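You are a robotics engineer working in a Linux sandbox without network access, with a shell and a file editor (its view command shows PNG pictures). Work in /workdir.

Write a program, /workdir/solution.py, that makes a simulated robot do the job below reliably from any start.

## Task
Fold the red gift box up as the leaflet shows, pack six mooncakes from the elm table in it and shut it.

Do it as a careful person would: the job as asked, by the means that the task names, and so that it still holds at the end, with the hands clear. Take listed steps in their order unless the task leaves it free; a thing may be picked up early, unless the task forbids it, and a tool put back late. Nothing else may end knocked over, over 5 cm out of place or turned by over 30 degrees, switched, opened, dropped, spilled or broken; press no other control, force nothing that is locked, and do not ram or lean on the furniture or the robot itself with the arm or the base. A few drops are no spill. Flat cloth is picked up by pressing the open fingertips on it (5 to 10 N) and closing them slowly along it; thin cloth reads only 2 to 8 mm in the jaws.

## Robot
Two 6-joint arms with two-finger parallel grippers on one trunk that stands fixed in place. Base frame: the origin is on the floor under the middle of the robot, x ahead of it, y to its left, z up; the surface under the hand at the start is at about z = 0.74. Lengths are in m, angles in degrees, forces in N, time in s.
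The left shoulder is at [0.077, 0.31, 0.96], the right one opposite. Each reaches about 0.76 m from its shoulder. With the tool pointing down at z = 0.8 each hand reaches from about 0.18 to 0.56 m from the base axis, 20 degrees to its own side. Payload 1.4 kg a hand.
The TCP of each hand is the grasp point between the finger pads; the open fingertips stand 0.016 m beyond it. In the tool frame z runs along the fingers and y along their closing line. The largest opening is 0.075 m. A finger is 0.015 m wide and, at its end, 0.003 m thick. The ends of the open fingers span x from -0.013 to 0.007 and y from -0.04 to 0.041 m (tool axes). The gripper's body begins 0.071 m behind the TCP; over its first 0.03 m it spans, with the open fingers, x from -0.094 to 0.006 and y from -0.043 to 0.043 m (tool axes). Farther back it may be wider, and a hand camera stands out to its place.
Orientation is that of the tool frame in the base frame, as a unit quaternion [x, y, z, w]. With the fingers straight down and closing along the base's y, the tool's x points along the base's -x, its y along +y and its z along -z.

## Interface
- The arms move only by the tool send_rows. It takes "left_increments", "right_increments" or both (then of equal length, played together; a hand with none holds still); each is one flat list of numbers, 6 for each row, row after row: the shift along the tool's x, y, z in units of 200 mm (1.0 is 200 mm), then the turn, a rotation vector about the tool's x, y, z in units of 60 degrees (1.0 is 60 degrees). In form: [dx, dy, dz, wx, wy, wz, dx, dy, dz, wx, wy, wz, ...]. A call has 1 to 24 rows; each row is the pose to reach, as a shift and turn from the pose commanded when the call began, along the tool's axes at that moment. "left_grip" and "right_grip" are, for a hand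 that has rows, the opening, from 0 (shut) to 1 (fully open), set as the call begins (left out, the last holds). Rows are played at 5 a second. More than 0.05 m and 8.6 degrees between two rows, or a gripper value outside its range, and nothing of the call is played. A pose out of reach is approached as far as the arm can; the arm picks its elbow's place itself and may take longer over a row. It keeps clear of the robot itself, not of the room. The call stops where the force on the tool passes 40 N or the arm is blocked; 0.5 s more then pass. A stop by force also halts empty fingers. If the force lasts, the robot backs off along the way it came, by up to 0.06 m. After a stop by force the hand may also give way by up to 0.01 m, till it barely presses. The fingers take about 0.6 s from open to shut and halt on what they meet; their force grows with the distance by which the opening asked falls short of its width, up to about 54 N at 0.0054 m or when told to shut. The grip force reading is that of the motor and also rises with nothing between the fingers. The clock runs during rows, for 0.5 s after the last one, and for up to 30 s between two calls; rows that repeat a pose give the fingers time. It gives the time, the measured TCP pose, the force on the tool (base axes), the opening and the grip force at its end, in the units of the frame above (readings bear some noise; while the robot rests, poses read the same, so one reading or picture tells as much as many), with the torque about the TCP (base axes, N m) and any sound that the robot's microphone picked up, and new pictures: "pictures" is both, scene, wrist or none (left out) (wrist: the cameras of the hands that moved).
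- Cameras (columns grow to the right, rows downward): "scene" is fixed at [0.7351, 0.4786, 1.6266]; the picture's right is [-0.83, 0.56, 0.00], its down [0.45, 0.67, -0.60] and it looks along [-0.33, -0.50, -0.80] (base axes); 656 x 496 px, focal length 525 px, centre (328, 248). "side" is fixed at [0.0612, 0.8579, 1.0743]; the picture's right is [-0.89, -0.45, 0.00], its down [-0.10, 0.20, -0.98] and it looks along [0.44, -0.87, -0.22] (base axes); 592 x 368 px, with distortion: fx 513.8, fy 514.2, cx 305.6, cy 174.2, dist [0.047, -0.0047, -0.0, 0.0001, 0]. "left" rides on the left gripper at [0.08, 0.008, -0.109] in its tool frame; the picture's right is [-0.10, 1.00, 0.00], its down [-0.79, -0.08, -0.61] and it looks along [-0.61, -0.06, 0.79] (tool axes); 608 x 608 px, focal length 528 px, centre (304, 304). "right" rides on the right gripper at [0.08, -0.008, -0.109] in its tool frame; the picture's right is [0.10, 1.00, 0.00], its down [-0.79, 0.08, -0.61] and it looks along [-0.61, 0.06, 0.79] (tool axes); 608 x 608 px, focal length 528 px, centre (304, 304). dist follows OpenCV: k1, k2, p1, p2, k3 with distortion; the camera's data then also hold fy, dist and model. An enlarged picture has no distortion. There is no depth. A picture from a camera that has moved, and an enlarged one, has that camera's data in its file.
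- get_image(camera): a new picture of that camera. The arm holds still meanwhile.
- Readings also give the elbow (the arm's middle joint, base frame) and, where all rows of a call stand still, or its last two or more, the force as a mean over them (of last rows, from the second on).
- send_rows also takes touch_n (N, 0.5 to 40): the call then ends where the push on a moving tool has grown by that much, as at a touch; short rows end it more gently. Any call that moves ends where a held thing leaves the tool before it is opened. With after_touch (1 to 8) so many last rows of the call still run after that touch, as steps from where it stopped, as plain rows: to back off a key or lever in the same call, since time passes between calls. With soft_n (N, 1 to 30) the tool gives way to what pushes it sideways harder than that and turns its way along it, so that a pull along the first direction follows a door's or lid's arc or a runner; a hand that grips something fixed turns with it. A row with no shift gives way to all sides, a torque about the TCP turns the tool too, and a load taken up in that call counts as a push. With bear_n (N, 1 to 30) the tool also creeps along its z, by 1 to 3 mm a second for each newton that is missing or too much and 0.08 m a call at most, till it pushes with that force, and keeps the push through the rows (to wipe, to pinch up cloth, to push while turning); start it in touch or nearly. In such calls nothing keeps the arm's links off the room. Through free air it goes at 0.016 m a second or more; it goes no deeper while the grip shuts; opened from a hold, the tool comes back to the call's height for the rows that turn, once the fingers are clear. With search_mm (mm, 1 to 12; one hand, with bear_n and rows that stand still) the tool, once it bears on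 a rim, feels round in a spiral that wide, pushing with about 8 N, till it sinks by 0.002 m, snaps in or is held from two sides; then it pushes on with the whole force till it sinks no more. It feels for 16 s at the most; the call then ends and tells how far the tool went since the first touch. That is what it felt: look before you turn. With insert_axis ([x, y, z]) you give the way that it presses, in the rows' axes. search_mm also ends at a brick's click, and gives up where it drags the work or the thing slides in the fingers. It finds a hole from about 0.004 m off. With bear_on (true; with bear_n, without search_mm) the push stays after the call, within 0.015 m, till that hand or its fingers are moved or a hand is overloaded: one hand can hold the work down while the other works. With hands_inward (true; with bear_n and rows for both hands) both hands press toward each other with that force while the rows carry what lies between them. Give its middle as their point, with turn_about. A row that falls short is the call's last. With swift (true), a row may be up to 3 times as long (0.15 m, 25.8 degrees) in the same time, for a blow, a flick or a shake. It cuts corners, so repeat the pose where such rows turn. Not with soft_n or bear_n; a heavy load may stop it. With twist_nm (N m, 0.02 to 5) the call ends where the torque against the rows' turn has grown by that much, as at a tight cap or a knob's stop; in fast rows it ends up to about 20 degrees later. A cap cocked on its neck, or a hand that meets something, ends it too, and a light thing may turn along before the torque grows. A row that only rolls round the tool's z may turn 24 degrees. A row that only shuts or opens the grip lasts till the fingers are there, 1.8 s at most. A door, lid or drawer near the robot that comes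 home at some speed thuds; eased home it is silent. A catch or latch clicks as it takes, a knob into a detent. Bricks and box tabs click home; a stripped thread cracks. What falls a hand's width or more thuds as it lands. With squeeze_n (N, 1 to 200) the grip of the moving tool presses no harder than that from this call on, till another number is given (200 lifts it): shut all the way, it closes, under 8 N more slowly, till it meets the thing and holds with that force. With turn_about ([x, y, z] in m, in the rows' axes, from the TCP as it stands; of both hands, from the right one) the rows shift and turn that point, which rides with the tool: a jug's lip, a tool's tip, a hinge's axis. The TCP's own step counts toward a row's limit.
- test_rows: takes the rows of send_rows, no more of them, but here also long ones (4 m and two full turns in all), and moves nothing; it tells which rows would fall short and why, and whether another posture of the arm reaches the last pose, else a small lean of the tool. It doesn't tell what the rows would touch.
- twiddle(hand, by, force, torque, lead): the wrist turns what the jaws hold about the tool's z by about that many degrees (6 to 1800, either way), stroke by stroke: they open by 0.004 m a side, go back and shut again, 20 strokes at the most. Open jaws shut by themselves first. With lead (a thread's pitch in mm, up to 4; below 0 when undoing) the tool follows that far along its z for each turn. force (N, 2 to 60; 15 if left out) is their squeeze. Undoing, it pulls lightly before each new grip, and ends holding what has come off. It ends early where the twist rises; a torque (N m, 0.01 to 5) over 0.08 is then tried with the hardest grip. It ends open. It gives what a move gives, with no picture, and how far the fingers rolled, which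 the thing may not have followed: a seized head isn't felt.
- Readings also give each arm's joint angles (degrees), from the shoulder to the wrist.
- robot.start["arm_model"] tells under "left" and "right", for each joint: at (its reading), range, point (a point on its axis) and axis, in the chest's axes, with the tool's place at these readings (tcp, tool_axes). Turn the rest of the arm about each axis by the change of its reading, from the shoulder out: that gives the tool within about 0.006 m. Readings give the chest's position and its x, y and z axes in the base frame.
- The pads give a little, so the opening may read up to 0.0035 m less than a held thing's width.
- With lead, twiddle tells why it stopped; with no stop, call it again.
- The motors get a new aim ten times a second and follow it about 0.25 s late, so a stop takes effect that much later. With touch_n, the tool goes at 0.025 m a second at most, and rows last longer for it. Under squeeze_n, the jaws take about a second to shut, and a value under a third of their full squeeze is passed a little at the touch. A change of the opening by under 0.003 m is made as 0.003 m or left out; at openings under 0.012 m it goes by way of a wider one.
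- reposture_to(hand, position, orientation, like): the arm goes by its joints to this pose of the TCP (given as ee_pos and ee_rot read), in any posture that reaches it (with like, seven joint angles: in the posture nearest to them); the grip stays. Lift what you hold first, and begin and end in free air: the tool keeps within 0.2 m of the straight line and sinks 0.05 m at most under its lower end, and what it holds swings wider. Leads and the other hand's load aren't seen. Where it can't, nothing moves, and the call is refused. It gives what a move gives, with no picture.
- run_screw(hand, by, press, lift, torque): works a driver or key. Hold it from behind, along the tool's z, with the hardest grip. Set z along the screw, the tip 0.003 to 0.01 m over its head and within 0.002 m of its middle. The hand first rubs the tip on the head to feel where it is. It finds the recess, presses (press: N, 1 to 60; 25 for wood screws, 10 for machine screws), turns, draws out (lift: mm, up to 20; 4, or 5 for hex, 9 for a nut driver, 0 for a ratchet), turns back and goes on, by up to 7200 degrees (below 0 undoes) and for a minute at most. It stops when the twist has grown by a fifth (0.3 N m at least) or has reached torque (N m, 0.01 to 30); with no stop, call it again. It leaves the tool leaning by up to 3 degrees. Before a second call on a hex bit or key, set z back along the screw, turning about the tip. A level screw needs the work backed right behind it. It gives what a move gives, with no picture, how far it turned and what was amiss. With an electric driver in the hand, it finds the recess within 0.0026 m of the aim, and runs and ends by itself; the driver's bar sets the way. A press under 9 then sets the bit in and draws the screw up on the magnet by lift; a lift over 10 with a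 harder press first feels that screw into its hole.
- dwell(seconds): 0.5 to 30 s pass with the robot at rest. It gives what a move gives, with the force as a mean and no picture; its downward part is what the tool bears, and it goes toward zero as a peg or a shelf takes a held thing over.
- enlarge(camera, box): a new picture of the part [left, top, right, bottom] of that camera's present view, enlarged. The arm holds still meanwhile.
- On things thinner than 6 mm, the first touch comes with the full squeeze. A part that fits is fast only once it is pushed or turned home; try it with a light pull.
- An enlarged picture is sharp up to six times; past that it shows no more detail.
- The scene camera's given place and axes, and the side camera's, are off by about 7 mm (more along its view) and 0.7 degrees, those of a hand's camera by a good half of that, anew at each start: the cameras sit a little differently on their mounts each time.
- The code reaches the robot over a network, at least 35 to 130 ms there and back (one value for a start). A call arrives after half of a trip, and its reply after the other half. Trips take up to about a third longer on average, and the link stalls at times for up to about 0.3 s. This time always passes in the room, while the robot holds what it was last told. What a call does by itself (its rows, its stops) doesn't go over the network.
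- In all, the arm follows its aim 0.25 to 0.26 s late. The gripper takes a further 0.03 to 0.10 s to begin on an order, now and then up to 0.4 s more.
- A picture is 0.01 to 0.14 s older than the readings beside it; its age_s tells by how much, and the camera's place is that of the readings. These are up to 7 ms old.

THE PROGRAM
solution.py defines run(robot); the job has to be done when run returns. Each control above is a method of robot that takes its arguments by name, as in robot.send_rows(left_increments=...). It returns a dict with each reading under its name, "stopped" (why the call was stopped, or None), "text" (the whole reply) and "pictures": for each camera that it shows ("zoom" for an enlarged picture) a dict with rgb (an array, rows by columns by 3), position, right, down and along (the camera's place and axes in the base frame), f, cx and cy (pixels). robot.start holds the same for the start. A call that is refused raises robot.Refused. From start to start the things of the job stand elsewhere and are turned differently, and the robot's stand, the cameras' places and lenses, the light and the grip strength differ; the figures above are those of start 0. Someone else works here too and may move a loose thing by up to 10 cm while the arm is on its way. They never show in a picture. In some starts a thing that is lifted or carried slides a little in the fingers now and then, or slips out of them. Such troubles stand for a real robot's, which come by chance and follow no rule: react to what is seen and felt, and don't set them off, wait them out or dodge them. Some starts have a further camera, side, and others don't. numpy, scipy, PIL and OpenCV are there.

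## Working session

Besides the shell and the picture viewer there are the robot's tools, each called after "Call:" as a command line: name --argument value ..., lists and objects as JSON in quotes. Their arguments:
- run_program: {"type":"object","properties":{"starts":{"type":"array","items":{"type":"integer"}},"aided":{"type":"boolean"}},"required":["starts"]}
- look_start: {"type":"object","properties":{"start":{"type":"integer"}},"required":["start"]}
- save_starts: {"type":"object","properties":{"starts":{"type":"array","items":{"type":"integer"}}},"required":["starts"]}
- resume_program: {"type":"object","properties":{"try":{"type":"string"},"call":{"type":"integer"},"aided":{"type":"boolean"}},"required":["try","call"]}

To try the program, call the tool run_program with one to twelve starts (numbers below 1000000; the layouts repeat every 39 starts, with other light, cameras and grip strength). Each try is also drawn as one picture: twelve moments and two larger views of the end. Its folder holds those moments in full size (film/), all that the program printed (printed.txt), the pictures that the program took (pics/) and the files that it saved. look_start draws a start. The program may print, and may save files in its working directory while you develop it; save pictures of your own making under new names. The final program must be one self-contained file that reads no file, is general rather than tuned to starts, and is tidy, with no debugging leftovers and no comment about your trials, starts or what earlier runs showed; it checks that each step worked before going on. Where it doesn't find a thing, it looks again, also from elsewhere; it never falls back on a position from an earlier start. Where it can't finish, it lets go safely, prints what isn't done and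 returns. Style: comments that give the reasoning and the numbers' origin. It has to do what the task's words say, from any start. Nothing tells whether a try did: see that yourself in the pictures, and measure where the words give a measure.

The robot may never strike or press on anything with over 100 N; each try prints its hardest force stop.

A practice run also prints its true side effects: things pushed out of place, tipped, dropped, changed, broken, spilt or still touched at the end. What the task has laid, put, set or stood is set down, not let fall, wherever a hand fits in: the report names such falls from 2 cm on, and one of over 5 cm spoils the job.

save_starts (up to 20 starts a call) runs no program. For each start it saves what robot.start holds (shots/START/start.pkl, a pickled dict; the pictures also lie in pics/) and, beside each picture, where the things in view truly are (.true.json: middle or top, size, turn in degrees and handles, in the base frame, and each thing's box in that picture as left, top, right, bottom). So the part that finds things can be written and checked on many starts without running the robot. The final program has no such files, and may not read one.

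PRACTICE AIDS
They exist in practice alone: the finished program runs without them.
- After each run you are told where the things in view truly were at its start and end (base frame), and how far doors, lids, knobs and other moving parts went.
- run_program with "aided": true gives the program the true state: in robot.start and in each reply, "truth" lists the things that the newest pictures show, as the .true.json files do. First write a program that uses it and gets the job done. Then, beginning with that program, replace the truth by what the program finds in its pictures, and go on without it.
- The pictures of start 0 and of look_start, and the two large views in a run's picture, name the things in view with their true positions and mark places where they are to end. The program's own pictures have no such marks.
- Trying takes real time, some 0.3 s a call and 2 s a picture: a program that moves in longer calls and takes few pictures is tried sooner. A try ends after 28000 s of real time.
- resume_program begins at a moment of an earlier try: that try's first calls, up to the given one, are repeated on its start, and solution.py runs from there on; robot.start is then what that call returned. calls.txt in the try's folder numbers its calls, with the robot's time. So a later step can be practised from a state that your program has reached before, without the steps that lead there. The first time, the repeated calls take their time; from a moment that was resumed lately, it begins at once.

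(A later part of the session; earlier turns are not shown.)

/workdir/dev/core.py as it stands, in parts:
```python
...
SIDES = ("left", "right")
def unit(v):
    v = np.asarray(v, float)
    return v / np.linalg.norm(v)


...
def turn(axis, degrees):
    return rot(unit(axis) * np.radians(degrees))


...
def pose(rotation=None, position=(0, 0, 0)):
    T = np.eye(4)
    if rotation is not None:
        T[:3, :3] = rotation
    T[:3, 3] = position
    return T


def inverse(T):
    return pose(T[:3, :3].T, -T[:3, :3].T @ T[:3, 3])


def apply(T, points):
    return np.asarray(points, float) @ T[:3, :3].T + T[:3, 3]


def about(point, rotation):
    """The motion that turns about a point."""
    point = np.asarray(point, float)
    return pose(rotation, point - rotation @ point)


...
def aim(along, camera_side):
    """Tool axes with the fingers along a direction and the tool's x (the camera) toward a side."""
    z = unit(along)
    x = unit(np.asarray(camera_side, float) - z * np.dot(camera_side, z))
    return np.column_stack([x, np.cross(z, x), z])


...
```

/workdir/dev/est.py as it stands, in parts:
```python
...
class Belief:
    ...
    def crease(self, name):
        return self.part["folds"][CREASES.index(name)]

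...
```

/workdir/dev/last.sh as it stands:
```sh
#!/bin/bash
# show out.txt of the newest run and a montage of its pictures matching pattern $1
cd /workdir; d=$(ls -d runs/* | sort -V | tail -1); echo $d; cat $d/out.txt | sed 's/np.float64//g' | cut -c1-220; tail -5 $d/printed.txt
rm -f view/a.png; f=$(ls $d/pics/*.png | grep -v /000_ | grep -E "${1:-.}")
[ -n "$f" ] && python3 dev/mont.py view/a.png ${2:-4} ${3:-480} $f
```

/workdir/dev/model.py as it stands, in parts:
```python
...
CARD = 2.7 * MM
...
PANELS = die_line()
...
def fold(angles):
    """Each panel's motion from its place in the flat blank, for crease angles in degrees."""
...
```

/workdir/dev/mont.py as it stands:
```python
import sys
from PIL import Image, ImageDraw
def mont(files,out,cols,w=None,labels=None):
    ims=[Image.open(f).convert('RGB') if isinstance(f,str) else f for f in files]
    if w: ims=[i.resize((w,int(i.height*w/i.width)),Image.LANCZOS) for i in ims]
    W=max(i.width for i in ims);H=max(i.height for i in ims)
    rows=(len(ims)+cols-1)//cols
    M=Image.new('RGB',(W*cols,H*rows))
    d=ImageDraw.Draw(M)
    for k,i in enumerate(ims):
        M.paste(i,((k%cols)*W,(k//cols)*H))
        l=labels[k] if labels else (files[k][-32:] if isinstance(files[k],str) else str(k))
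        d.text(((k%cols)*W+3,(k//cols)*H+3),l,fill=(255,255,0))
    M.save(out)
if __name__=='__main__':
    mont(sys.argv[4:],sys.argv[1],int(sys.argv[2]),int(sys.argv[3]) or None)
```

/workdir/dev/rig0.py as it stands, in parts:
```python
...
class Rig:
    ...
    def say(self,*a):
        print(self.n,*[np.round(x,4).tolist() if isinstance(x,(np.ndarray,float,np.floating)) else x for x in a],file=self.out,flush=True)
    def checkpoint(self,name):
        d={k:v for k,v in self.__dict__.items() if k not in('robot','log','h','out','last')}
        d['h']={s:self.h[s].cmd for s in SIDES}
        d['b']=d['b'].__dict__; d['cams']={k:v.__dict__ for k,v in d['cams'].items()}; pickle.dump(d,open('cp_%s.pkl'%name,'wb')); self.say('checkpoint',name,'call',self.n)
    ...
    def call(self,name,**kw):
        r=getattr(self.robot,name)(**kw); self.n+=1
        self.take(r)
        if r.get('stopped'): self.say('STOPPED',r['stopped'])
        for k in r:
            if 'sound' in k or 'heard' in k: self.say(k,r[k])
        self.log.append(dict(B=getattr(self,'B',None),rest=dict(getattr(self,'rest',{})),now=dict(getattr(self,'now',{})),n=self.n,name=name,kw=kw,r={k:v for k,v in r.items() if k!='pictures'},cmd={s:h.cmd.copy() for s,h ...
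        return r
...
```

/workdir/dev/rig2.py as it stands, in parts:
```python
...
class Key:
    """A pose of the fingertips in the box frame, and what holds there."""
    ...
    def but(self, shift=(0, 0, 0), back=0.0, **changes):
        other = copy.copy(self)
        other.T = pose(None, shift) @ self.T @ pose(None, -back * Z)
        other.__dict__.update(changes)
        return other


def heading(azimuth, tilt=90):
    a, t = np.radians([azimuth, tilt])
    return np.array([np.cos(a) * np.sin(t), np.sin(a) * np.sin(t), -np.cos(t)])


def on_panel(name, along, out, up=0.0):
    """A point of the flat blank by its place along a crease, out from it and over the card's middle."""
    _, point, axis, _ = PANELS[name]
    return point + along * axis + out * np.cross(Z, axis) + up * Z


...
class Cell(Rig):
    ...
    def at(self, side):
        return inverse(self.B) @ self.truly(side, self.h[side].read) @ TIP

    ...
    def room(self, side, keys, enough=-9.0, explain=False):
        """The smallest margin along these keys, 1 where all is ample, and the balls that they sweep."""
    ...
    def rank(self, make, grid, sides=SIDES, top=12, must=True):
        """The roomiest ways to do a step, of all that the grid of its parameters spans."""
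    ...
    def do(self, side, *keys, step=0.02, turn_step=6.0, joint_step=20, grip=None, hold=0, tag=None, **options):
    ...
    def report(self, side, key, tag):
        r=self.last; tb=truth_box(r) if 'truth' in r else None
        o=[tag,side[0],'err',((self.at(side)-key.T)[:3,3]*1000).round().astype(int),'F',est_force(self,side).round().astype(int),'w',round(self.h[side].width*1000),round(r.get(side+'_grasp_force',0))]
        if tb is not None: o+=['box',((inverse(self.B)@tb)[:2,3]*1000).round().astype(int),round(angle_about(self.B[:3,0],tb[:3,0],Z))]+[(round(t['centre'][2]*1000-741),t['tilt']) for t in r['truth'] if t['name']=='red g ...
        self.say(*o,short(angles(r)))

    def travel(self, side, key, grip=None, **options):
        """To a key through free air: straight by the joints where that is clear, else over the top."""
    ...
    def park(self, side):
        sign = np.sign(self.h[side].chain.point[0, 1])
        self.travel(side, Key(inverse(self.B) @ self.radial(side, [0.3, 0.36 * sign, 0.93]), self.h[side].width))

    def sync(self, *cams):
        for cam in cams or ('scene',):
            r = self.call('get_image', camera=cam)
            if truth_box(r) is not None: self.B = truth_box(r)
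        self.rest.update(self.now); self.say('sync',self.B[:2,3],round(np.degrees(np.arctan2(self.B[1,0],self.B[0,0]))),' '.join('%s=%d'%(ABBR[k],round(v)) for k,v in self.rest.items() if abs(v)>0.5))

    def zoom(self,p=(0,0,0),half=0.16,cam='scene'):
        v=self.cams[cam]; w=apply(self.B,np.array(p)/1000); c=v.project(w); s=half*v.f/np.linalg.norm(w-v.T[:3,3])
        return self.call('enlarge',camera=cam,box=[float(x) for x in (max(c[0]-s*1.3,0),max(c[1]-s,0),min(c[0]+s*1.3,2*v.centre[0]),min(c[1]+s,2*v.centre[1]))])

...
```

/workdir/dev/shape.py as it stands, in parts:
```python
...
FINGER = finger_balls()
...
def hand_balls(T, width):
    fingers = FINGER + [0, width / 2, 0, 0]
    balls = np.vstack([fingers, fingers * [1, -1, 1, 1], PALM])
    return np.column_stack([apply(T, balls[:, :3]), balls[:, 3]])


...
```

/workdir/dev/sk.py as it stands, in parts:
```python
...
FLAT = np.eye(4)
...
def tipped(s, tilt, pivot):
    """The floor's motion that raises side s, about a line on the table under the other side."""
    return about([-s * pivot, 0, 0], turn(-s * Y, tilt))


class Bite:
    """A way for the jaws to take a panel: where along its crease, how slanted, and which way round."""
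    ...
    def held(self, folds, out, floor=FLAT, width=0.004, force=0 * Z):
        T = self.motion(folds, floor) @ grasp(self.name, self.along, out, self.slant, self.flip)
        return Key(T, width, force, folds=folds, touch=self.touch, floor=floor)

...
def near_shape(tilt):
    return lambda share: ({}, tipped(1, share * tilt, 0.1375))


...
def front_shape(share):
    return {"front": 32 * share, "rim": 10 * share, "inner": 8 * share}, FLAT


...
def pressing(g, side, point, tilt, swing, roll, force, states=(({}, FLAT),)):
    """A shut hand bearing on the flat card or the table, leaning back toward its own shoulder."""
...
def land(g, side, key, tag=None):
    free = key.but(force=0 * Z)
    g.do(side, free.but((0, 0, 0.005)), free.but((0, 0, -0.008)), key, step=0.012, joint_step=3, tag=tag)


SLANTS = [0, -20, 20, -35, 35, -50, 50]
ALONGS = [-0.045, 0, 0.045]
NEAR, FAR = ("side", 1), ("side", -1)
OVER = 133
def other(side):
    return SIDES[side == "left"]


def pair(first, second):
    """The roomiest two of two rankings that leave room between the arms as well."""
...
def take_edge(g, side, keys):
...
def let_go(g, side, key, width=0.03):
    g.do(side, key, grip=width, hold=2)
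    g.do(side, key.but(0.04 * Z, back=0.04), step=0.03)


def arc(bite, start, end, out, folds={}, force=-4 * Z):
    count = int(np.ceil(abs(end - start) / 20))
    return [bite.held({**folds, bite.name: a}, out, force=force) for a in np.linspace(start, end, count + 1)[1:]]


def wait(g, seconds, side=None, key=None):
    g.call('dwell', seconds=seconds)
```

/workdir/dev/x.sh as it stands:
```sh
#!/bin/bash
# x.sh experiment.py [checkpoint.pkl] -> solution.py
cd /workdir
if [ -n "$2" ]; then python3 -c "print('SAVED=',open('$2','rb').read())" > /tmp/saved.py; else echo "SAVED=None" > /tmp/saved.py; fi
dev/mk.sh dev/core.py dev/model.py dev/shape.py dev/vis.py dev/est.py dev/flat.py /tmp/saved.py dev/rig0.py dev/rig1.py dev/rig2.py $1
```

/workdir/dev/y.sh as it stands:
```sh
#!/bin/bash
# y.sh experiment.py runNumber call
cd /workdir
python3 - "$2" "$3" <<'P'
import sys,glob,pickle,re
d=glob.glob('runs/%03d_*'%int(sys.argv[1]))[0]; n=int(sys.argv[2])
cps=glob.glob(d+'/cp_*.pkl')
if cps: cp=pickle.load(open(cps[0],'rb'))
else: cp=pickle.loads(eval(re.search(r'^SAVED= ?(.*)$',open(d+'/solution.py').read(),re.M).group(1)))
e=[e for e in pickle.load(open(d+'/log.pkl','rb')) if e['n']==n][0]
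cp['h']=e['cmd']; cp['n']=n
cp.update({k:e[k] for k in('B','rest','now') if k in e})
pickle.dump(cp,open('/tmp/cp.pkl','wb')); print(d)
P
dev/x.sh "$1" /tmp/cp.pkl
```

```bash
cd /workdir
cat >> dev/sk.py <<'E'


def straddle(bite, folds, width, pinned, force):
    """Both fingertips level with the card, the inner one bearing on the parent panel near the crease."""
    key = bite.held({**folds, bite.name: 90}, 0.0)
    stand = 0.005 * abs(np.sin(np.radians(bite.slant))) + CARD / 2
    out = np.cross(Z, bite.axis)
    return key.but(out * (width / 2 - pinned) + stand * Z, width=width, force=force, at=bite.flip * Y * width / 2,
                   folds=folds)


def near_side(g):
    def near(tl, *how):
        b = Bite(NEAR, *how)
        k = b.lift(near_shape(tl[0]), tl[1], 4)
        return [b.held({NEAR: OVER}, 0.022, force=-4 * Z), k[2], k[-2], k[4], b.held({NEAR: 20, FAR: 48}, 0.022, tipped(1, 48, 0.0964))]

    def helper(y, *v):
        return (pressing(g, second, np.array([-0.145, y, 0]), *v, 2 * X - 9 * Z, [({}, FLAT), ({}, tipped(1, 30, 0.1375))]))

    def presser(y, *v):
        return pressing(g, second, np.array([-0.102, y, CARD]), *v, -16 * Z, [({FAR: 48}, tipped(1, 48, 0.0964))])

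    best = None
    for side in SIDES:
        second = other(side)
        lifts = g.rank(near, [[(30, 30), (38, 22)], [0, -0.03, 0.03], [-30, 30], [1, -1]], [side], must=False)
        if not lifts or lifts[0][0] < 0.2: continue
        stops = g.rank(helper, [[0, -0.03, 0.03], [5, 20, 35], [-60, -35, 0, 35, 60], [0, -90, 90]], [second], top=50, must=False)
        presses = g.rank(presser, [[0.02, 0.05], [5, 20, 35], [-60, -35, 0, 35, 60], [0, -90, 90]], [second], top=50, must=False)
        for lift in lifts[:4]:
            a, b = pair([lift], [s for s in stops if abs(s[2][0] - (-lift[2][1])) < 0.031]), pair([lift], presses)
            if best is None or min(a[0], b[0]) > best[0]:
                best = min(a[0], b[0]), lift, a[2], b[2]
    score, lift, stop, press = best
    g.say(score, lift[:3], stop[:3], press[:3])
    side, second, stop, press = lift[1], stop[1], stop[3][0], press[3][0]
    (tilt, lean), bite = lift[2][0], Bite(NEAR, *lift[2][1:])
    g.travel(second, stop.but(0.05 * Z, force=0 * Z, touch=()))
    land(g, second, stop, 'stop')
    take_edge(g, side, bite.lift(near_shape(tilt), lean, 4))
    free = press.but(force=0 * Z)
    g.do(second, stop.but(force=0 * Z), stop.but(0.05 * Z, force=0 * Z), free.but(0.06 * Z), tag='hop')
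    g.do(second, free.but(0.03 * Z), free, press, step=0.012, joint_step=3, tag='press')
    g.do(side, bite.held({NEAR: 20, FAR: 48}, 0.022, tipped(1, 48, 0.0964)), tag='raised')
    wait(g, 5)
    g.zoom()
    g.do(second, free, free.but(0.07 * Z), tag='off')
    g.park(second)
    g.do(side, bite.held({NEAR: 50}, 0.022, tipped(1, 20, 0.0964)), bite.held({NEAR: 80}, 0.022, force=-3 * Z), tag='lowered')
    g.do(side, *arc(bite, 80, OVER, 0.022), tag='over')
    wait(g, 8)
    key = bite.held({NEAR: 85}, 0.022)
    g.do(side, key, tag='back')
    let_go(g, side, key)
    g.park(side)


def far_side(g):
    def far(*how):
        b = Bite(FAR, *how)
        return [straddle(b, {}, 0.066, 0.012, -8 * Z), b.held({FAR: OVER}, 0.017, force=-4 * Z), b.held({FAR: 90}, 0.017)]
    found = g.rank(far, [ALONGS, SLANTS, [1, -1]])
    g.say([(round(f[0], 2), f[1], f[2]) for f in found[:4]], g.room(found[0][1], found[0][3], explain=True))
    _, side, how, keys, _ = found[0]
    bite = Bite(FAR, *how)
    g.travel(side, keys[0].but(0.05 * Z, force=0 * Z))
    land(g, side, keys[0], 'pinned')
    g.do(side, straddle(bite, {}, 0.04, 0.008, -8 * Z), grip=0.04, hold=1, tag='half')
    g.do(side, straddle(bite, {}, 0.008, 0.003, -8 * Z), grip=0.008, hold=2, tag='up')
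    key = bite.held({FAR: 90}, 0.016)
    g.do(side, key, tag='raised')
    g.do(side, key, grip=0, hold=2, tag='pinch')
    g.do(side, *arc(bite, 90, OVER, 0.017), tag='over')
    wait(g, 8)
    key = bite.held({FAR: 88}, 0.019)
    g.do(side, key, tag='back')
    let_go(g, side, key)
    g.park(side)
E
cat > dev/e26.py <<'E'
def work(g):
    near_side(g)
    g.sync()
    far_side(g)
    g.sync()
    g.zoom()
E
dev/x.sh "dev/sk.py dev/e26.py" runs/046_start32/cp_cal.pkl
```

```text
(no output)
```

Call:
resume_program --try "046_start32" --call 10 --aided true

```text
start 32: the program ran to its end; ended at 136 s after 39 calls; force stops 1, the hardest at 40 N; side effects: none; picture: runs/052_start32/film.png
truly, at the start (base frame, m): red gift box middle [0.422, 0.037, 0.741], turned -179.0 degrees; mooncake middle [0.487, -0.297, 0.753], turned -10.0 degrees; red gift box inside top [0.422, 0.035, 0.743], turned -179.0 degrees; mooncake middle [0.638, -0.2, 0.753], turned 44.0 degrees; mooncake middle [0.501, 0.286, 0.753], turned -73.0 degrees; mooncake middle [0.642, 0.145, 0.753], turned 20.0 degrees; mooncake middle [0.407, -0.313, 0.753], turned -39.0 degrees; mooncake middle [0.353, 0.274, 0.753], turned -104.0 degrees; red gift box right lid wing middle [0.317, -0.152, 0.741], turned to 0.0 degrees (shut 90.0, open 0.0); red gift box right back ear middle [0.306, -0.059, 0.741], turned to 0.0 degrees (shut 90.0, open 0.0); red gift box lid middle [0.425, -0.147, 0.741], turned to 0.0 degrees (shut 90.0, open 0.0); red gift box back wall middle [0.423, -0.058, 0.741], turned to -0.0 degrees (shut 90.0, open 0.0); red gift box right side middle [0.305, 0.035, 0.741], turned to 0.0 degrees (shut 90.0, open 0.0); red gift box lid flap middle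 [0.426, -0.233, 0.741], turned to 0.0 degrees (shut 90.0, open 0.0); green lead middle [0.393, 0.445, 0.742]; wide green plug middle [0.372, 0.559, 0.744], turned -107.0 degrees
truly, at the end (base frame, m): red gift box middle [0.439, 0.03, 0.742], turned -179.0 degrees; mooncake middle [0.487, -0.297, 0.753], turned -10.0 degrees; red gift box inside top [0.439, 0.029, 0.743], turned -179.0 degrees; mooncake middle [0.638, -0.2, 0.753], turned 44.0 degrees; mooncake middle [0.501, 0.286, 0.753], turned -73.0 degrees; mooncake middle [0.642, 0.145, 0.753], turned 20.0 degrees; mooncake middle [0.407, -0.313, 0.753], turned -39.0 degrees; mooncake middle [0.353, 0.274, 0.753], turned -104.0 degrees; red gift box left side middle [0.539, 0.032, 0.762], turned to 79.2 degrees (shut 90.0, open 0.0); red gift box left front ear middle [0.538, 0.128, 0.762], turned to -0.2 degrees (shut 90.0, open 0.0); red gift box left back ear middle [0.541, -0.062, 0.762], turned to -0.2 degrees (shut 90.0, open 0.0); red gift box front wall middle [0.438, 0.125, 0.742], turned to 0.3 degrees (shut 90.0, open 0.0); red gift box back wall middle [0.44, -0.064, 0.742], turned to -0.2 degrees (shut 90.0, open 0.0); red gift box wall top middle [0.437, 0.149, 0.742], turned to -0.0 degrees (shut 90.0, open 0.0); red gift box inner wall middle [0.437, 0.172, 0.742], turned to -0.0 degrees (shut 90.0, open 0.0); red gift box right side middle [0.338, 0.029, 0.762], turned to 77.5 degrees (shut 90.0, open 0.0)
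truly, parts that move: red gift box right lid wing turns from 90 (shut) to 0 (open) degrees: 0 at the start, 0 to 0 on the way, 0 at the end; red gift box right back ear turns from 90 (shut) to 0 (open) degrees: 0 at the start, 0 to 0 on the way, 0 at the end; red gift box lid turns from 90 (shut) to 0 (open) degrees: 0 at the start, -0.5 to 5.7 on the way, 2.5 at the end; red gift box back wall turns from 90 (shut) to 0 (open) degrees: -0 at the start, -1.2 to 13.4 on the way, -0.2 at the end; red gift box right side turns from 90 (shut) to 0 (open) degrees: 0 at the start, 0 to 132.2 on the way, 77.5 at the end; red gift box lid flap turns from 90 (shut) to 0 (open) degrees: 0 at the start, 0 to 0 on the way, 0 at the end; red gift box right front ear turns from 90 (shut) to 0 (open) degrees: 0 at the start, -0.6 to 0 on the way, -0.6 at the end; red gift box left side turns from 90 (shut) to 0 (open) degrees: 0 at the start, 0 to 134.3 on the way, 79.2 at the end
```

```bash
cd /workdir; dev/last.sh zoom 2 600
```

```text
runs/052_start32
10 0.0835 ((1.0733329109083767), 'left', [(30, 30), 0, -30, 1]) ((1.146990955069387), 'right', [0.03, 35, 35, -90]) ((1.178351436425676), 'right', [0.05, 35, 60, 0])
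12 stop r err [4, -1, -3] F [2, 0, -9] w 0 46 box [0, 1] 0 (0, 0) 
14 landed l err [2, 2, 2] F [-2, 0, -7] w 70 0 box [0, 1] 0 (0, 0) 
15 touch l err [4, 1, 2] F [-6, 0, -6] w 70 2 box [0, 1] 0 (0, 0) 
16 lift l err [-2, -1, -3] F [-3, 0, 1] w 60 2 box [-2, 1] -1 (7, 3) 
17 lift l err [-4, -1, -1] F [-3, 0, 1] w 60 2 box [-2, 1] -1 (13, 5) 
18 lift l err [-6, -4, -2] F [-3, 0, 1] w 46 2 box [-4, -1] -1 (17, 7) 
19 lift l err [-7, -3, 1] F [-2, 0, -1] w 30 0 box [-13, -1] -1 (50, 21) bw=-1 rs=2
20 lift l err [-9, -6, 0] F [-1, 0, 0] w 19 0 box [-23, -2] -2 (71, 31) bw=-1 rs=2
21 lift l err [-4, -4, 2] F [-3, 2, -3] w 19 0 box [-22, -2] -2 (68, 29) bw=-1 rs=2
22 pinch l err [-3, -2, 2] F [-1, 1, -2] w 2 60 box [-17, -3] -1 (61, 27) bw=-1 ls=4 rs=32
24 hop r err [-1, 2, -4] F [0, 0, 1] w 0 46 box [-17, -3] -1 (61, 27) bw=-1 ls=4 rs=32
25 press r err [7, 4, -1] F [-1, -1, -17] w 0 46 box [-16, -4] -1 (54, 33) bw=9 llw=4 ls=33 lid=4 rs=25
26 raised l err [8, -4, -9] F [0, -1, 2] w 2 59 box [-27, -4] -1 (68, 44) bw=13 llw=6 ls=44 lid=6 rs=26
29 off r err [2, 1, -4] F [0, 1, 1] w 0 46 box [-33, -4] -1 (73, 40) bw=4 llw=3 ls=24 lid=2 rs=29
31 STOPPED stopped in row 9 (left hand): the force on the tool passed its limit at 40 N (the readings are from after the stop); the commanded pose is now the measured one
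31 lowered l err [-2, -1, 1] F [0, 0, 0] w 2 61 box [-3, -4] -1 (1, 0) fw=1 rs=78
32 over l err [0, -2, -1] F [0, 0, -4] w 2 60 box [-4, -3] 0 (0, 0) fw=1 ls=23 rfe=-1 rs=132
34 back l err [-2, 2, 2] F [0, 0, -1] w 2 60 box [-3, -3] 0 (2, 1) bw=-1 fw=1 rfe=-1 rs=85
38 sync [0.425, 0.041] -179 lid=2 rs=78 rfe=-1 fw=1 ls=23 llw=3
38 [((1.16), 'left', [0, 35, -1]), ((1.15), 'left', [-0.045, 20, -1]), ((1.12), 'left', [0.045, 35, -1]), ((1.0), 'right', [0.045, -35, 1])] ((1.62), ('joints', 1))
40 pinned l err [3, -2, -3] F [-1, 0, -8] w 66 0 box [0, 0] 0 (0, 0) fw=1 lfe=1 llw=1 ls=23
41 half l err [-1, -2, -2] F [-1, 0, -8] w 41 3 box [3, 0] 0 (0, 0) fw=1 lfe=1 llw=1 ls=24
42 up l err [-6, 0, 17] F [-2, 2, -13] w 10 17 box [5, 1] 0 (0, 0) fw=1 lfe=1 llw=1 ls=63
43 raised l err [-7, 0, 9] F [0, 0, -2] w 9 13 box [5, 1] 0 (0, 0) fw=1 lfe=1 llw=1 ls=65
44 pinch l err [-1, 1, 13] F [-1, 1, -4] w 2 25 box [-1, 3] 1 (0, 0) fw=1 lfe=1 ls=88 rs=78
45 over l err [-3, 7, 10] F [-2, 0, -6] w 2 25 box [-15, 9] 0 (0, 0) ls=134 rs=78
47 back l err [-12, 7, 10] F [1, -1, -1] w 2 25 box [-14, 10] 0 (1, 0) ls=90 rs=78
48 SHORT ["row 1 (row 1: the arm can't take that pose from this posture; short by 0.0 m and 4.0 degrees)"]
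49 real 248 cpu 5
49 checkpoint end call 49
```

```bash
cd /workdir
python3 - <<'E'
s=open('/workdir/dev/sk.py').read()
s=s.replace("g.do(side, key.but(0.04 * Z, back=0.04), step=0.03)","g.do(side, key.but(back=0.05), step=0.03)")
s+='''

def leaning(g, side, point, tilt, swing, roll):
    out = point - apply(inverse(g.B), g.h[side].chain.point[0])
    azimuth = np.degrees(np.arctan2(out[1], out[0])) + swing
    return aim(heading(azimuth, tilt), -heading(azimuth + roll))


def holds(g, side, points, force=16):
    """Ways to bear on the flat card with both open fingertips."""
    def make(point, tilt, swing, roll):
        R = leaning(g, side, np.array([*point, 0]), tilt, swing, roll)
        key = Key(pose(R, [*point, CARD + 0.004 * np.hypot(*R[2, :2])]), 0.06, -force * Z, touch=("floor", "lid", "back", "front", "rim", "inner", "flap"))
        return [key, key.but(0.05 * Z, force=0 * Z)]
    return g.rank(make, [points, [0, 15, 30], [-60, -30, 0, 30, 60], [0, 180]], [side], top=30)


def sweep(g, side, name, R, angles, radius=0.036, height=0.014, push=1.2):
    """The shut fingers beside an ear's outer face as it swings in."""
    keys = []
    finger = hand_balls(pose(R), 0)[:2 * len(FINGER)]
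    for angle in angles:
        folds = {name: angle}
        M = fold({**g.rest, **folds})[name]
        normal = unit(M[:3, 2] * [1, 1, 0])
        point = apply(M, on_panel(name, 0, radius))
        hinge_up = M[:3, :3] @ X * name[1]
        point = point + hinge_up * (height - point[2]) / hinge_up[2]
        low = finger[finger[:, 2] + height - finger[:, 3] < 0.042]
        stand = (low[:, :3] @ M[:3, 2] + low[:, 3]).max() + CARD / 2
        keys.append(Key(pose(R, point - stand * normal), 0, push * normal, folds=folds, touch=(name,)))
    return keys


def ear_ways(g, side, name):
    def make(tilt, swing, roll):
        R = leaning(g, side, PANELS[name][1], tilt, swing, roll)
        keys = sweep(g, side, name, R, (0, 35, 70, 100, 128))
        beside = keys[0].but(-0.012 * unit(keys[0].force), force=0 * Z)
        return [beside.but(0.05 * Z), beside] + keys + [keys[-1].but(0.05 * Z - 0.03 * unit(keys[-1].force), force=0 * Z, folds={name: 78})]
    return g.rank(make, [[0, 15, 30], [-45, 0, 45], [0, -60, 60, -120, 120, 180]], [side], top=20)


def ears(g, end):
    side = "left" if end == "front ear" else "right"
    second = other(side)
    ways = [ear_ways(g, side, (end, s)) for s in (1, -1)]
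    options = holds(g, second, [(0, 0.15), (0, 0.19)] if end == "front ear" else [(0, -0.1), (0, -0.135)])
    best = max(options, key=lambda h: min(pair([h], w)[0] for w in ways))
    g.say(best[:3])
    hold = best[3]
    g.travel(second, hold[1])
    land(g, second, hold[0], 'hold')
    for s, way in zip((1, -1), ways):
        score, _, way = pair([best], way)
        keys = way[3]
        g.say(score, way[:3], g.room(side, keys, explain=True))
        g.travel(side, keys[0])
        g.do(side, keys[1], tag='beside')
        g.do(side, *keys[2:-1], step=0.012, tag='swept')
        wait(g, 7)
        g.report(side, keys[-2], 'held')
        g.do(side, keys[-1], tag='off', pictures='wrist')
        g.rest[end, s] = 75
    return side, second, hold
'''
open('/workdir/dev/sk.py','w').write(s)
E
cat > dev/e27.py <<'E'
def work(g):
    k = Key(g.at('left'), 0.03)
    let_go(g, 'left', k)
    g.park('left')
    g.sync()
    side, second, hold = ears(g, "back ear")
    g.park(side)
    g.do(second, hold[0].but(force=0*Z), hold[1])
    g.sync()
    side, second, hold = ears(g, "front ear")
    g.sync()
    g.zoom()
E
dev/y.sh "dev/sk.py dev/e27.py" 52 47
```

```text
runs/052_start32
```

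Call:
resume_program --try "052_start32" --call 47 --aided true

```text
start 32: the program ran to its end; ended at 223 s after 33 calls; force stops 1, the hardest at 40 N; side effects: cake box lid is still touched; picture: runs/053_start32/film.png
truly, at the start (base frame, m): red gift box middle [0.422, 0.037, 0.741], turned -179.0 degrees; mooncake middle [0.487, -0.297, 0.753], turned -10.0 degrees; red gift box inside top [0.422, 0.035, 0.743], turned -179.0 degrees; mooncake middle [0.638, -0.2, 0.753], turned 44.0 degrees; mooncake middle [0.501, 0.286, 0.753], turned -73.0 degrees; mooncake middle [0.642, 0.145, 0.753], turned 20.0 degrees; mooncake middle [0.407, -0.313, 0.753], turned -39.0 degrees; mooncake middle [0.353, 0.274, 0.753], turned -104.0 degrees; red gift box right lid wing middle [0.317, -0.152, 0.741], turned to 0.0 degrees (shut 90.0, open 0.0); red gift box right back ear middle [0.306, -0.059, 0.741], turned to 0.0 degrees (shut 90.0, open 0.0); red gift box lid middle [0.425, -0.147, 0.741], turned to 0.0 degrees (shut 90.0, open 0.0); red gift box back wall middle [0.423, -0.058, 0.741], turned to -0.0 degrees (shut 90.0, open 0.0); red gift box right side middle [0.305, 0.035, 0.741], turned to 0.0 degrees (shut 90.0, open 0.0); red gift box lid flap middle [0.426, -0.233, 0.741], turned to 0.0 degrees (shut 90.0, open 0.0); green lead middle [0.393, 0.445, 0.742]; wide green plug middle [0.372, 0.559, 0.744], turned -107.0 degrees
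truly, at the end (base frame, m): red gift box middle [0.438, 0.031, 0.742], turned -179.0 degrees; mooncake middle [0.487, -0.297, 0.753], turned -10.0 degrees; red gift box inside top [0.438, 0.029, 0.743], turned -179.0 degrees; mooncake middle [0.638, -0.2, 0.753], turned 44.0 degrees; mooncake middle [0.501, 0.286, 0.753], turned -73.0 degrees; mooncake middle [0.642, 0.145, 0.753], turned 20.0 degrees; mooncake middle [0.407, -0.313, 0.753], turned -39.0 degrees; mooncake middle [0.353, 0.274, 0.753], turned -104.0 degrees; red gift box lid middle [0.441, -0.153, 0.741], turned to 0.0 degrees (shut 90.0, open 0.0); red gift box left front ear middle [0.514, 0.108, 0.768], turned to 78.1 degrees (shut 90.0, open 0.0); red gift box lid flap middle [0.443, -0.238, 0.741], turned to 0.1 degrees (shut 90.0, open 0.0); red gift box front wall middle [0.437, 0.126, 0.742], turned to 0.0 degrees (shut 90.0, open 0.0); red gift box wall top middle [0.436, 0.149, 0.742], turned to 0.2 degrees (shut 90.0, open 0.0); red gift box back wall middle [0.44, -0.064, 0.741], turned to -0.0 degrees (shut 90.0, open 0.0); red gift box left lid wing middle [0.549, -0.154, 0.742], turned to 1.4 degrees (shut 90.0, open 0.0); red gift box left side middle [0.54, 0.033, 0.762], turned to 75.7 degrees (shut 90.0, open 0.0)
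truly, parts that move: red gift box right lid wing turns from 90 (shut) to 0 (open) degrees: 0 at the start, 0 to 0 on the way, 0 at the end; red gift box right back ear turns from 90 (shut) to 0 (open) degrees: 0 at the start, 0 to 128 on the way, 75.1 at the end; red gift box lid turns from 90 (shut) to 0 (open) degrees: 0 at the start, -0.5 to 5.7 on the way, 0 at the end; red gift box back wall turns from 90 (shut) to 0 (open) degrees: -0 at the start, -1.2 to 13.4 on the way, -0 at the end; red gift box right side turns from 90 (shut) to 0 (open) degrees: 0 at the start, 0 to 132.2 on the way, 74.4 at the end; red gift box lid flap turns from 90 (shut) to 0 (open) degrees: 0 at the start, 0 to 0.1 on the way, 0.1 at the end; red gift box right front ear turns from 90 (shut) to 0 (open) degrees: 0 at the start, -0.6 to 128.9 on the way, 75.6 at the end; red gift box left side turns from 90 (shut) to 0 (open) degrees: 0 at the start, 0 to 134.3 on the way, 75.7 at the end
```

```bash
cd /workdir; dev/last.sh . 3 450
```

```text
runs/053_start32
51 sync [0.438, 0.031] -179 lid=2 rs=78 rfe=-1 ls=79 llw=1
51 (1.2, 'left', [(0, -0.135), 0, 30, 0])
53 hold l err [1, -1, -3] F [0, 0, -15] w 60 0 box [0, 0] 0 (1, 0) ls=79 rfe=-1 rs=78
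53 1.14 ((1.140040050295931), 'right', [15, 45, -120]) ((1.4), ('joints', 1))
55 beside r err [-2, -4, 1] F [0, 0, 1] w 0 46 box [0, 0] 0 (1, 0) rfe=-1 rs=78
56 swept r err [3, -2, 0] F [1, 0, 0] w 0 46 box [0, 0] 0 (0, 0) rbe=128 rfe=-1 rs=78
57 held r err [3, -2, 0] F [0, 0, 0] w 0 46 box [0, 0] 0 (0, 0) rbe=128 rfe=-1 rs=78
58 off r err [0, -2, -3] F [0, 1, 2] w 0 46 box [0, 0] 0 (1, 0) rbe=75 rfe=-1 rs=74
58 1.1117 ((1.1117278335680294), 'right', [30, 45, -120]) ((1.12), ('things', 1))
60 beside r err [-2, -3, 1] F [0, 0, 0] w 0 46 box [0, 0] 0 (1, 0) llw=1 ls=79 rfe=-1
61 swept r err [-5, -4, 5] F [-1, -1, 0] w 0 46 box [0, 0] 0 (1, 0) lbe=130 ls=75 rfe=-1
62 held r err [-5, -4, 5] F [-1, -1, 0] w 0 46 box [0, 0] 0 (1, 0) lbe=130 ls=75 rfe=-1
63 off r err [-1, -4, -3] F [1, 2, 2] w 0 46 box [0, 0] 0 (1, 0) lbe=76 ls=74 rfe=-1
66 sync [0.438, 0.031] -179 rbe=75 lid=2 rs=74 rfe=-1 ls=74 llw=1 lbe=76
66 (1.2, 'right', [(0, 0.19), 0, -30, 0])
68 hold r err [-2, 0, 0] F [0, 0, -16] w 60 0 box [0, 0] 0 (1, 0) llw=1
68 1.144 ((1.1439678568455607), 'left', [0, -45, 120]) ((1.44), ('joints', 1))
70 beside l err [2, 0, 3] F [0, 0, -2] w 0 45 box [0, 0] 0 (1, 0) lbe=76 llw=1 rfe=-1 rs=74
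71 swept l err [6, -3, 0] F [0, 1, -1] w 0 46 box [0, 0] 0 (1, 0) llw=1 rfe=129 rs=80
72 held l err [6, -2, 0] F [0, 1, -1] w 0 46 box [0, 0] 0 (1, 0) llw=1 rfe=129 rs=79
73 off l err [4, -1, -4] F [-1, 0, 2] w 0 46 box [0, 0] 0 (1, 0) llw=1 rfe=76 rs=74
73 1.1621 ((1.162100715949898), 'left', [15, 0, 60]) ((1.62), ('joints', 0))
75 beside l err [2, -2, -1] F [0, 0, 0] w 0 46 box [0, 0] 0 (1, 0) llw=1 ls=74
76 swept l err [-2, 0, 0] F [0, 1, 0] w 0 46 box [0, 0] 0 (1, 0) lfe=133 llw=1 ls=78
77 held l err [-2, 0, 0] F [0, 1, 0] w 0 46 box [0, 0] 0 (1, 0) lfe=133 llw=1 ls=78
78 off l err [3, -1, -5] F [0, 0, 1] w 0 46 box [0, 0] 0 (1, 0) lfe=78 llw=1 ls=76
79 sync [0.438, 0.031] -179 rbe=75 rs=74 rfe=76 lfe=78 ls=76 llw=1 lbe=76
80 real 224 cpu 9
80 checkpoint end call 80
```

View /workdir/view/a.png

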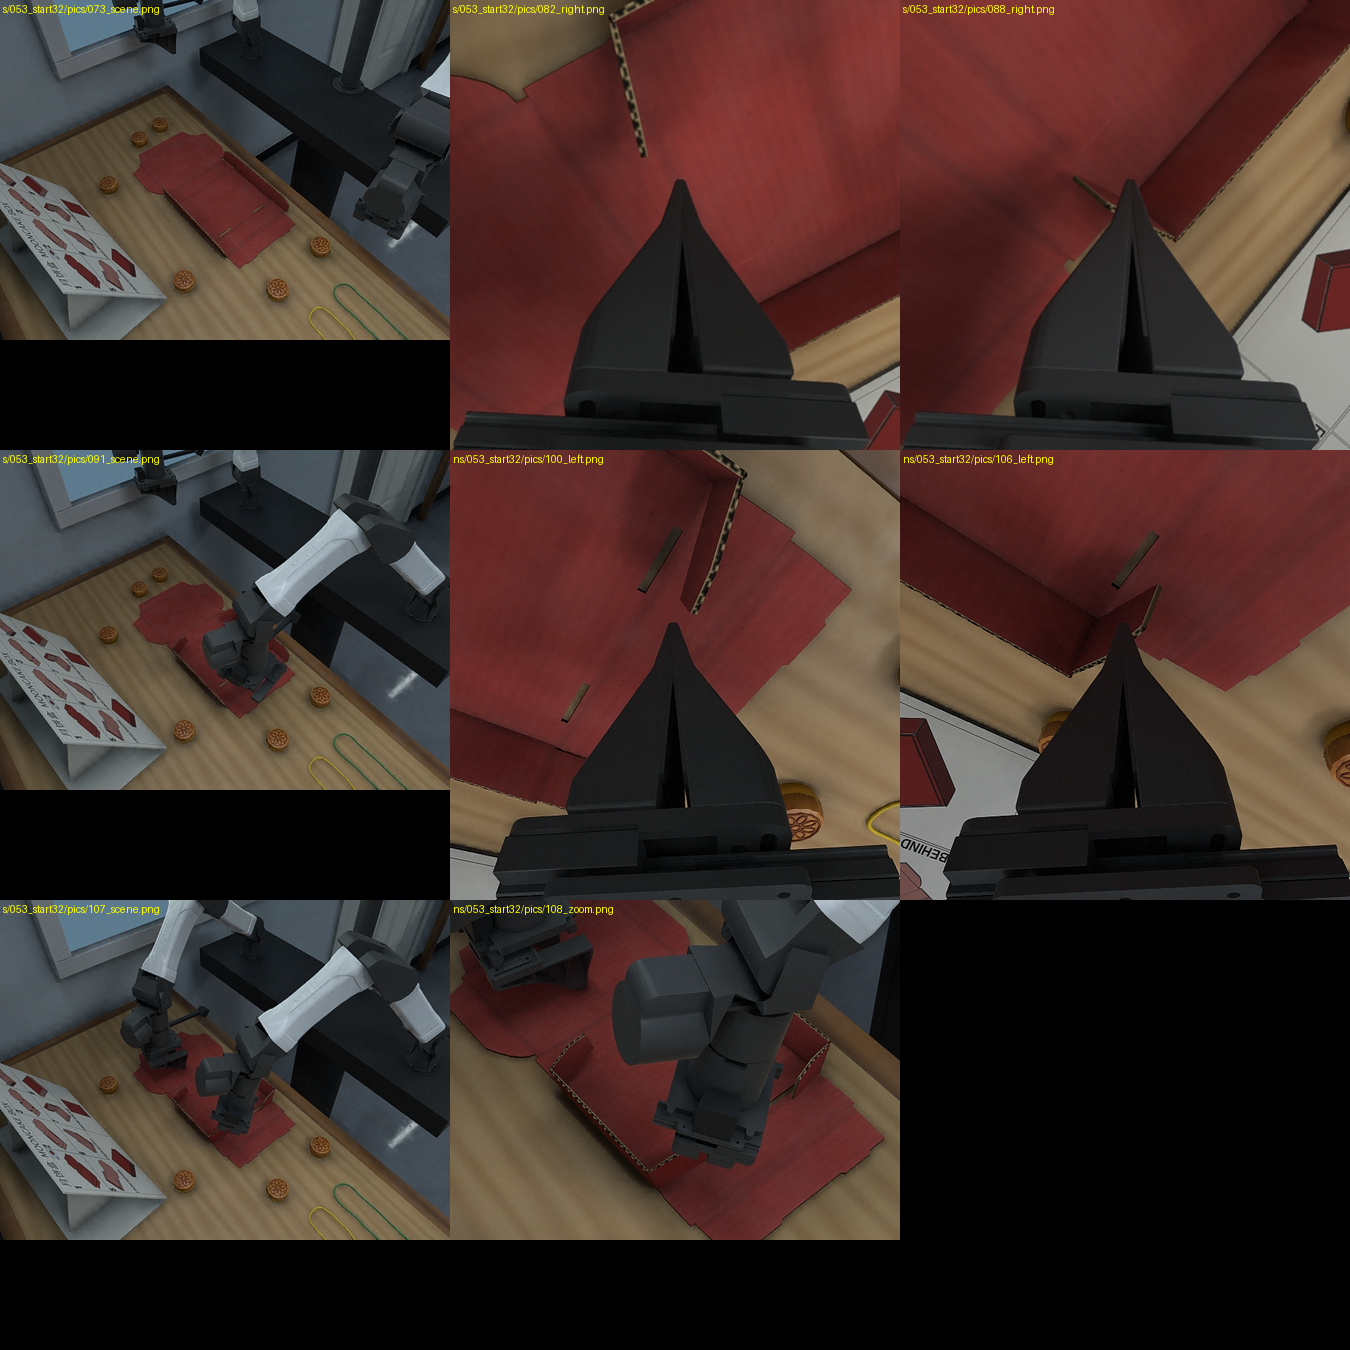

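```bash
cd /workdir
python3 - <<'E'
s=open('/workdir/dev/sk.py').read()
s=s.replace('''    return {"front": 32 * share, "rim": 10 * share, "inner": 8 * share}, FLAT''','''    return {"back": 15 * share, "front": 5 * share, "inner": 2 * share}, about([0, 0.0742, 0], turn(X, -15 * share))''')
s+='''

def front_wall(g):
    def make(lean, *how):
        b = Bite("inner", *how)
        k = b.lift(front_shape, lean, 4)
        return [b.held({"inner": OVER}, 0.022, force=-8 * Z), k[2], k[-2], k[4], b.held({"front": 90, "inner": 48}, 0.022), b.held({"front": 55, "inner": 56}, 0.06)]
    found = g.rank(make, [[36, 28], [0, -0.018, 0.018], [-30, 30], [1, -1]], ["left"])
    g.say([(round(f[0], 2), f[1], f[2]) for f in found[:4]], g.room(found[0][1], found[0][3], explain=True))
    _, side, how, keys, _ = found[0]
    bite = Bite("inner", *how[1:])
    take_edge(g, side, bite.lift(front_shape, how[0], 4))
    g.checkpoint('pinched')
    g.do(side, bite.held({"inner": 60}, 0.024).but(0.01 * Z), step=0.015, tag='lowered')
    g.do(side, bite.held({"inner": 60}, 0.024, force=-8 * Z), step=0.01, tag='pressed')
    g.do(side, *arc(bite, 60, OVER, 0.024, force=-8 * Z), tag='over')
    wait(g, 7)
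    g.zoom((0, -80, 0), 0.1)
    g.do(side, bite.held({"front": 45, "inner": 85}, 0.024), bite.held({"front": 90, "inner": 48}, 0.024, force=3 * Y), step=0.012, tag='raised')
    wait(g, 6)
    g.zoom((0, -80, 0), 0.1)
    key = bite.held({"front": 55, "inner": 56}, 0.024)
    g.do(side, key, tag='eased')
    let_go(g, side, key)
'''
open('/workdir/dev/sk.py','w').write(s)
E
cat > dev/e28.py <<'E'
def work(g):
    front_wall(g)
    g.park('left')
    g.sync()
    g.zoom((0,-60,0),.1)
    g.call('get_image',camera='side') if 'side' in g.cams else 0
E
dev/y.sh "dev/sk.py dev/e28.py" 53 79
```

```text
runs/053_start32
```

Call:
resume_program --try "053_start32" --call 79 --aided true

```text
start 32: the program ran to its end; ended at 269 s after 25 calls; force stops 0; side effects: cake box lid is still touched; picture: runs/054_start32/film.png
truly, at the start (base frame, m): red gift box middle [0.422, 0.037, 0.741], turned -179.0 degrees; mooncake middle [0.487, -0.297, 0.753], turned -10.0 degrees; red gift box inside top [0.422, 0.035, 0.743], turned -179.0 degrees; mooncake middle [0.638, -0.2, 0.753], turned 44.0 degrees; mooncake middle [0.501, 0.286, 0.753], turned -73.0 degrees; mooncake middle [0.642, 0.145, 0.753], turned 20.0 degrees; mooncake middle [0.407, -0.313, 0.753], turned -39.0 degrees; mooncake middle [0.353, 0.274, 0.753], turned -104.0 degrees; red gift box right lid wing middle [0.317, -0.152, 0.741], turned to 0.0 degrees (shut 90.0, open 0.0); red gift box right back ear middle [0.306, -0.059, 0.741], turned to 0.0 degrees (shut 90.0, open 0.0); red gift box lid middle [0.425, -0.147, 0.741], turned to 0.0 degrees (shut 90.0, open 0.0); red gift box back wall middle [0.423, -0.058, 0.741], turned to -0.0 degrees (shut 90.0, open 0.0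); red gift box right side middle [0.305, 0.035, 0.741], turned to 0.0 degrees (shut 90.0, open 0.0); red gift box lid flap middle [0.426, -0.233, 0.741], turned to 0.0 degrees (shut 90.0, open 0.0); green lead middle [0.393, 0.445, 0.742]; wide green plug middle [0.372, 0.559, 0.744], turned -107.0 degrees
truly, at the end (base frame, m): red gift box middle [0.439, 0.03, 0.742], turned -179.0 degrees; mooncake middle [0.487, -0.297, 0.753], turned -10.0 degrees; red gift box inside top [0.439, 0.028, 0.743], turned -179.0 degrees; mooncake middle [0.638, -0.2, 0.753], turned 44.0 degrees; mooncake middle [0.501, 0.286, 0.753], turned -73.0 degrees; mooncake middle [0.642, 0.145, 0.753], turned 20.0 degrees; mooncake middle [0.407, -0.313, 0.753], turned -39.0 degrees; mooncake middle [0.353, 0.274, 0.753], turned -104.0 degrees; red gift box lid middle [0.442, -0.154, 0.741], turned to 0.3 degrees (shut 90.0, open 0.0); red gift box lid flap middle [0.443, -0.239, 0.741], turned to 0.1 degrees (shut 90.0, open 0.0); red gift box back wall middle [0.44, -0.065, 0.742], turned to -0.4 degrees (shut 90.0, open 0.0); red gift box left lid wing middle [0.549, -0.155, 0.742], turned to 1.4 degrees (shut 90.0, open 0.0); red gift box right lid wing middle [0.334, -0.159, 0.742], turned to 0.1 degrees (shut 90.0, open 0.0); red gift box left back ear middle [0.519, -0.045, 0.767], turned to 76.0 degrees (shut 90.0, open 0.0); red gift box right back ear middle [0.36, -0.048, 0.767], turned to 74.8 degrees (shut 90.0, open 0.0); red gift box left side middle [0.54, 0.032, 0.762], turned to 75.7 degrees (shut 90.0, open 0.0)
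truly, parts that move: red gift box right lid wing turns from 90 (shut) to 0 (open) degrees: 0 at the start, 0 to 0.1 on the way, 0.1 at the end; red gift box right back ear turns from 90 (shut) to 0 (open) degrees: 0 at the start, 0 to 128 on the way, 74.8 at the end; red gift box lid turns from 90 (shut) to 0 (open) degrees: 0 at the start, 0 to 7.6 on the way, 0.3 at the end; red gift box back wall turns from 90 (shut) to 0 (open) degrees: -0 at the start, -0.4 to 11.4 on the way, -0.4 at the end; red gift box right side turns from 90 (shut) to 0 (open) degrees: 0 at the start, 0 to 80.3 on the way, 74.4 at the end; red gift box lid flap turns from 90 (shut) to 0 (open) degrees: 0 at the start, 0 to 0.1 on the way, 0.1 at the end; red gift box left side turns from 90 (shut) to 0 (open) degrees: 90.4 at the start, 74.3 to 90.4 on the way, 75.7 at the end; red gift box left front ear turns from 90 (shut) to 0 (open) degrees: -0.2 at the start, -0.2 to 133 on the way, 78 at the end
```

```bash
cd /workdir; dev/last.sh 'zoom|side' 2 500
```

```text
runs/054_start32
79 [((1.12), 'left', [28, 0, 30, -1]), ((1.12), 'left', [36, 0, 30, -1]), ((1.11), 'left', [36, 0.018, 30, -1]), ((1.11), 'left', [28, 0.018, 30, -1])] ((1.24), ('joints', 4))
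81 landed l err [3, -1, -1] F [0, 1, -5] w 70 0 box [0, 0] 0 (1, 0) lfe=78 rfe=75
82 touch l err [3, 0, 0] F [0, 4, -4] w 70 1 box [0, 0] 0 (1, 0) lfe=78 rfe=75
83 lift l err [3, 2, -5] F [0, 3, 2] w 61 1 box [0, 1] 0 (6, 3) bw=2 lfe=78 lid=2 rfe=75
84 lift l err [2, 3, -3] F [1, 3, 2] w 61 2 box [0, 1] 0 (9, 5) bw=3 fw=1 llw=1 lid=2 rfe=75
85 lift l err [3, 2, -4] F [1, 3, 3] w 45 2 box [0, 1] 0 (10, 6) bw=3 fw=1 llw=1 lid=3 rfe=75
86 lift l err [2, 3, -3] F [1, 3, 1] w 30 1 box [0, 2] 0 (18, 11) bw=5 fw=2 llw=1 lid=5 rfe=75
87 lift l err [6, 5, -5] F [1, 1, 2] w 19 0 box [0, 4] 0 (25, 15) bw=8 fw=3 iw=1 llw=1 lid=8 rfe=75 wt=1
88 lift l err [7, -3, -4] F [-1, 5, -2] w 20 2 box [0, 2] 0 (18, 11) bw=7 fw=5 iw=4 llw=1 lid=4 rfe=75 wt=4
89 pinch l err [7, 4, -1] F [-1, 1, -1] w 2 21 box [0, 1] 0 (10, 6) bw=4 fw=12 iw=23 llw=1 lid=2 rfe=75 wt=18
89 checkpoint pinched call 89
90 lowered l err [6, 1, -1] F [-2, 1, -2] w 2 21 box [0, 1] 0 (0, 0) fw=13 iw=26 llw=1 rfe=75 wt=20
91 pressed l err [8, -1, -3] F [-2, 1, -10] w 3 22 box [0, 1] 0 (1, 0) iw=40 llw=1 rfe=75 wt=18
92 over l err [7, -1, -1] F [-2, 0, -8] w 2 21 box [0, 1] 0 (1, 0) iw=121 lfe=78 rfe=75 wt=12
95 raised l err [7, -31, 15] F [-1, 9, -2] w 3 22 box [-1, 4] 0 (23, 16) bw=11 fw=14 iw=106 lfe=78 lid=4 rfe=75 wt=12
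98 eased l err [6, -16, -3] F [0, 2, 1] w 2 21 box [-1, 2] 0 (14, 9) bw=5 fw=6 iw=90 lfe=78 lid=4 rfe=75 wt=10
102 sync [0.439, 0.03] -179 rbe=75 rs=74 rfe=75 wt=7 iw=71 lfe=78 ls=76 llw=1 lbe=76
104 real 131 cpu 3
104 checkpoint end call 104
```

```bash
cd /workdir; python3 - <<'E'
s=open('/workdir/dev/sk.py').read()
s=s.replace('''    return {"back": 15 * share, "front": 5 * share, "inner": 2 * share}, about([0, 0.0742, 0], turn(X, -15 * share))''','''    return {"front": 26 * share, "rim": 10 * share, "inner": 8 * share}, FLAT''')
s=s.replace("[points, [0, 15, 30], [-60, -30, 0, 30, 60], [0, 180]], [side], top=30)","[points, [0, 15, 30], [-60, -30, 0, 30, 60], [0, 180]], [side], top=60)")
i=s.index('def front_wall')
s=s[:i]+'''def rehold(g, side, old, new):
    if old is not None:
        g.do(side, old[0].but(force=0 * Z), old[1])
    g.travel(side, new[1])
    land(g, side, new[0], 'hold')
    return new


def front_wall(g, hold):
    def make(lean, *how):
        b = Bite("inner", *how)
        k = b.lift(front_shape, lean, 5)
        return [k[2], k[-2], k[4], b.held({"front": 65, "rim": 8, "inner": 8}, 0.024), b.held({"front": 90, "rim": 15, "inner": 32}, 0.024, force=-4 * Z), b.held({"front": 55, "inner": 26}, 0.07)]
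    found = g.rank(make, [[30, 22], [0, -0.018, 0.018], [-30, 30], [1, -1]], ["left"])
    g.say([(round(f[0], 2), f[1], f[2]) for f in found[:4]], g.room(found[0][1], found[0][3], explain=True))
    _, side, how, keys, _ = found[0]
    second = other(side)
    bite = Bite("inner", *how[1:])
    early = (found[0][0], side, how, keys, g.room(side, keys[:4])[1])
    score, _, near = pair([early], holds(g, second, [(0, 0.02)], 22))
    score2, _, far = pair(found[:1], holds(g, second, [(0, 0.15), (0, 0.19)]))
    g.say(score, near[:3], score2, far[:3])
    hold = rehold(g, second, hold, near[3])
    take_edge(g, side, bite.lift(front_shape, how[0], 5))
    g.checkpoint('pinched')
    g.do(side, bite.held({"front": 45, "rim": 8, "inner": 8}, 0.024, force=3 * Z), keys[3], step=0.012, tag='broken')
    wait(g, 2)
    hold = rehold(g, second, hold, far[3])
    g.do(side, bite.held({"front": 90, "rim": 8, "inner": 8}, 0.024, force=-3 * Z), keys[4], step=0.012, tag='raised')
    wait(g, 7)
    g.zoom((0, -80, 0), 0.1)
    key = bite.held({"front": 58, "rim": 8, "inner": 20}, 0.024)
    g.do(side, key, tag='eased')
    let_go(g, side, key)
'''
open('/workdir/dev/sk.py','w').write(s)
E
cat > dev/e28.py <<'E'
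def work(g):
    k = Key(g.at('right'), 0.06)
    front_wall(g, [k, k.but(.05*Z)])
    g.park('left')
    g.sync()
    g.zoom((0,-60,0),.1)
E
dev/y.sh "dev/sk.py dev/e28.py" 53 79
```

```text
runs/053_start32
```

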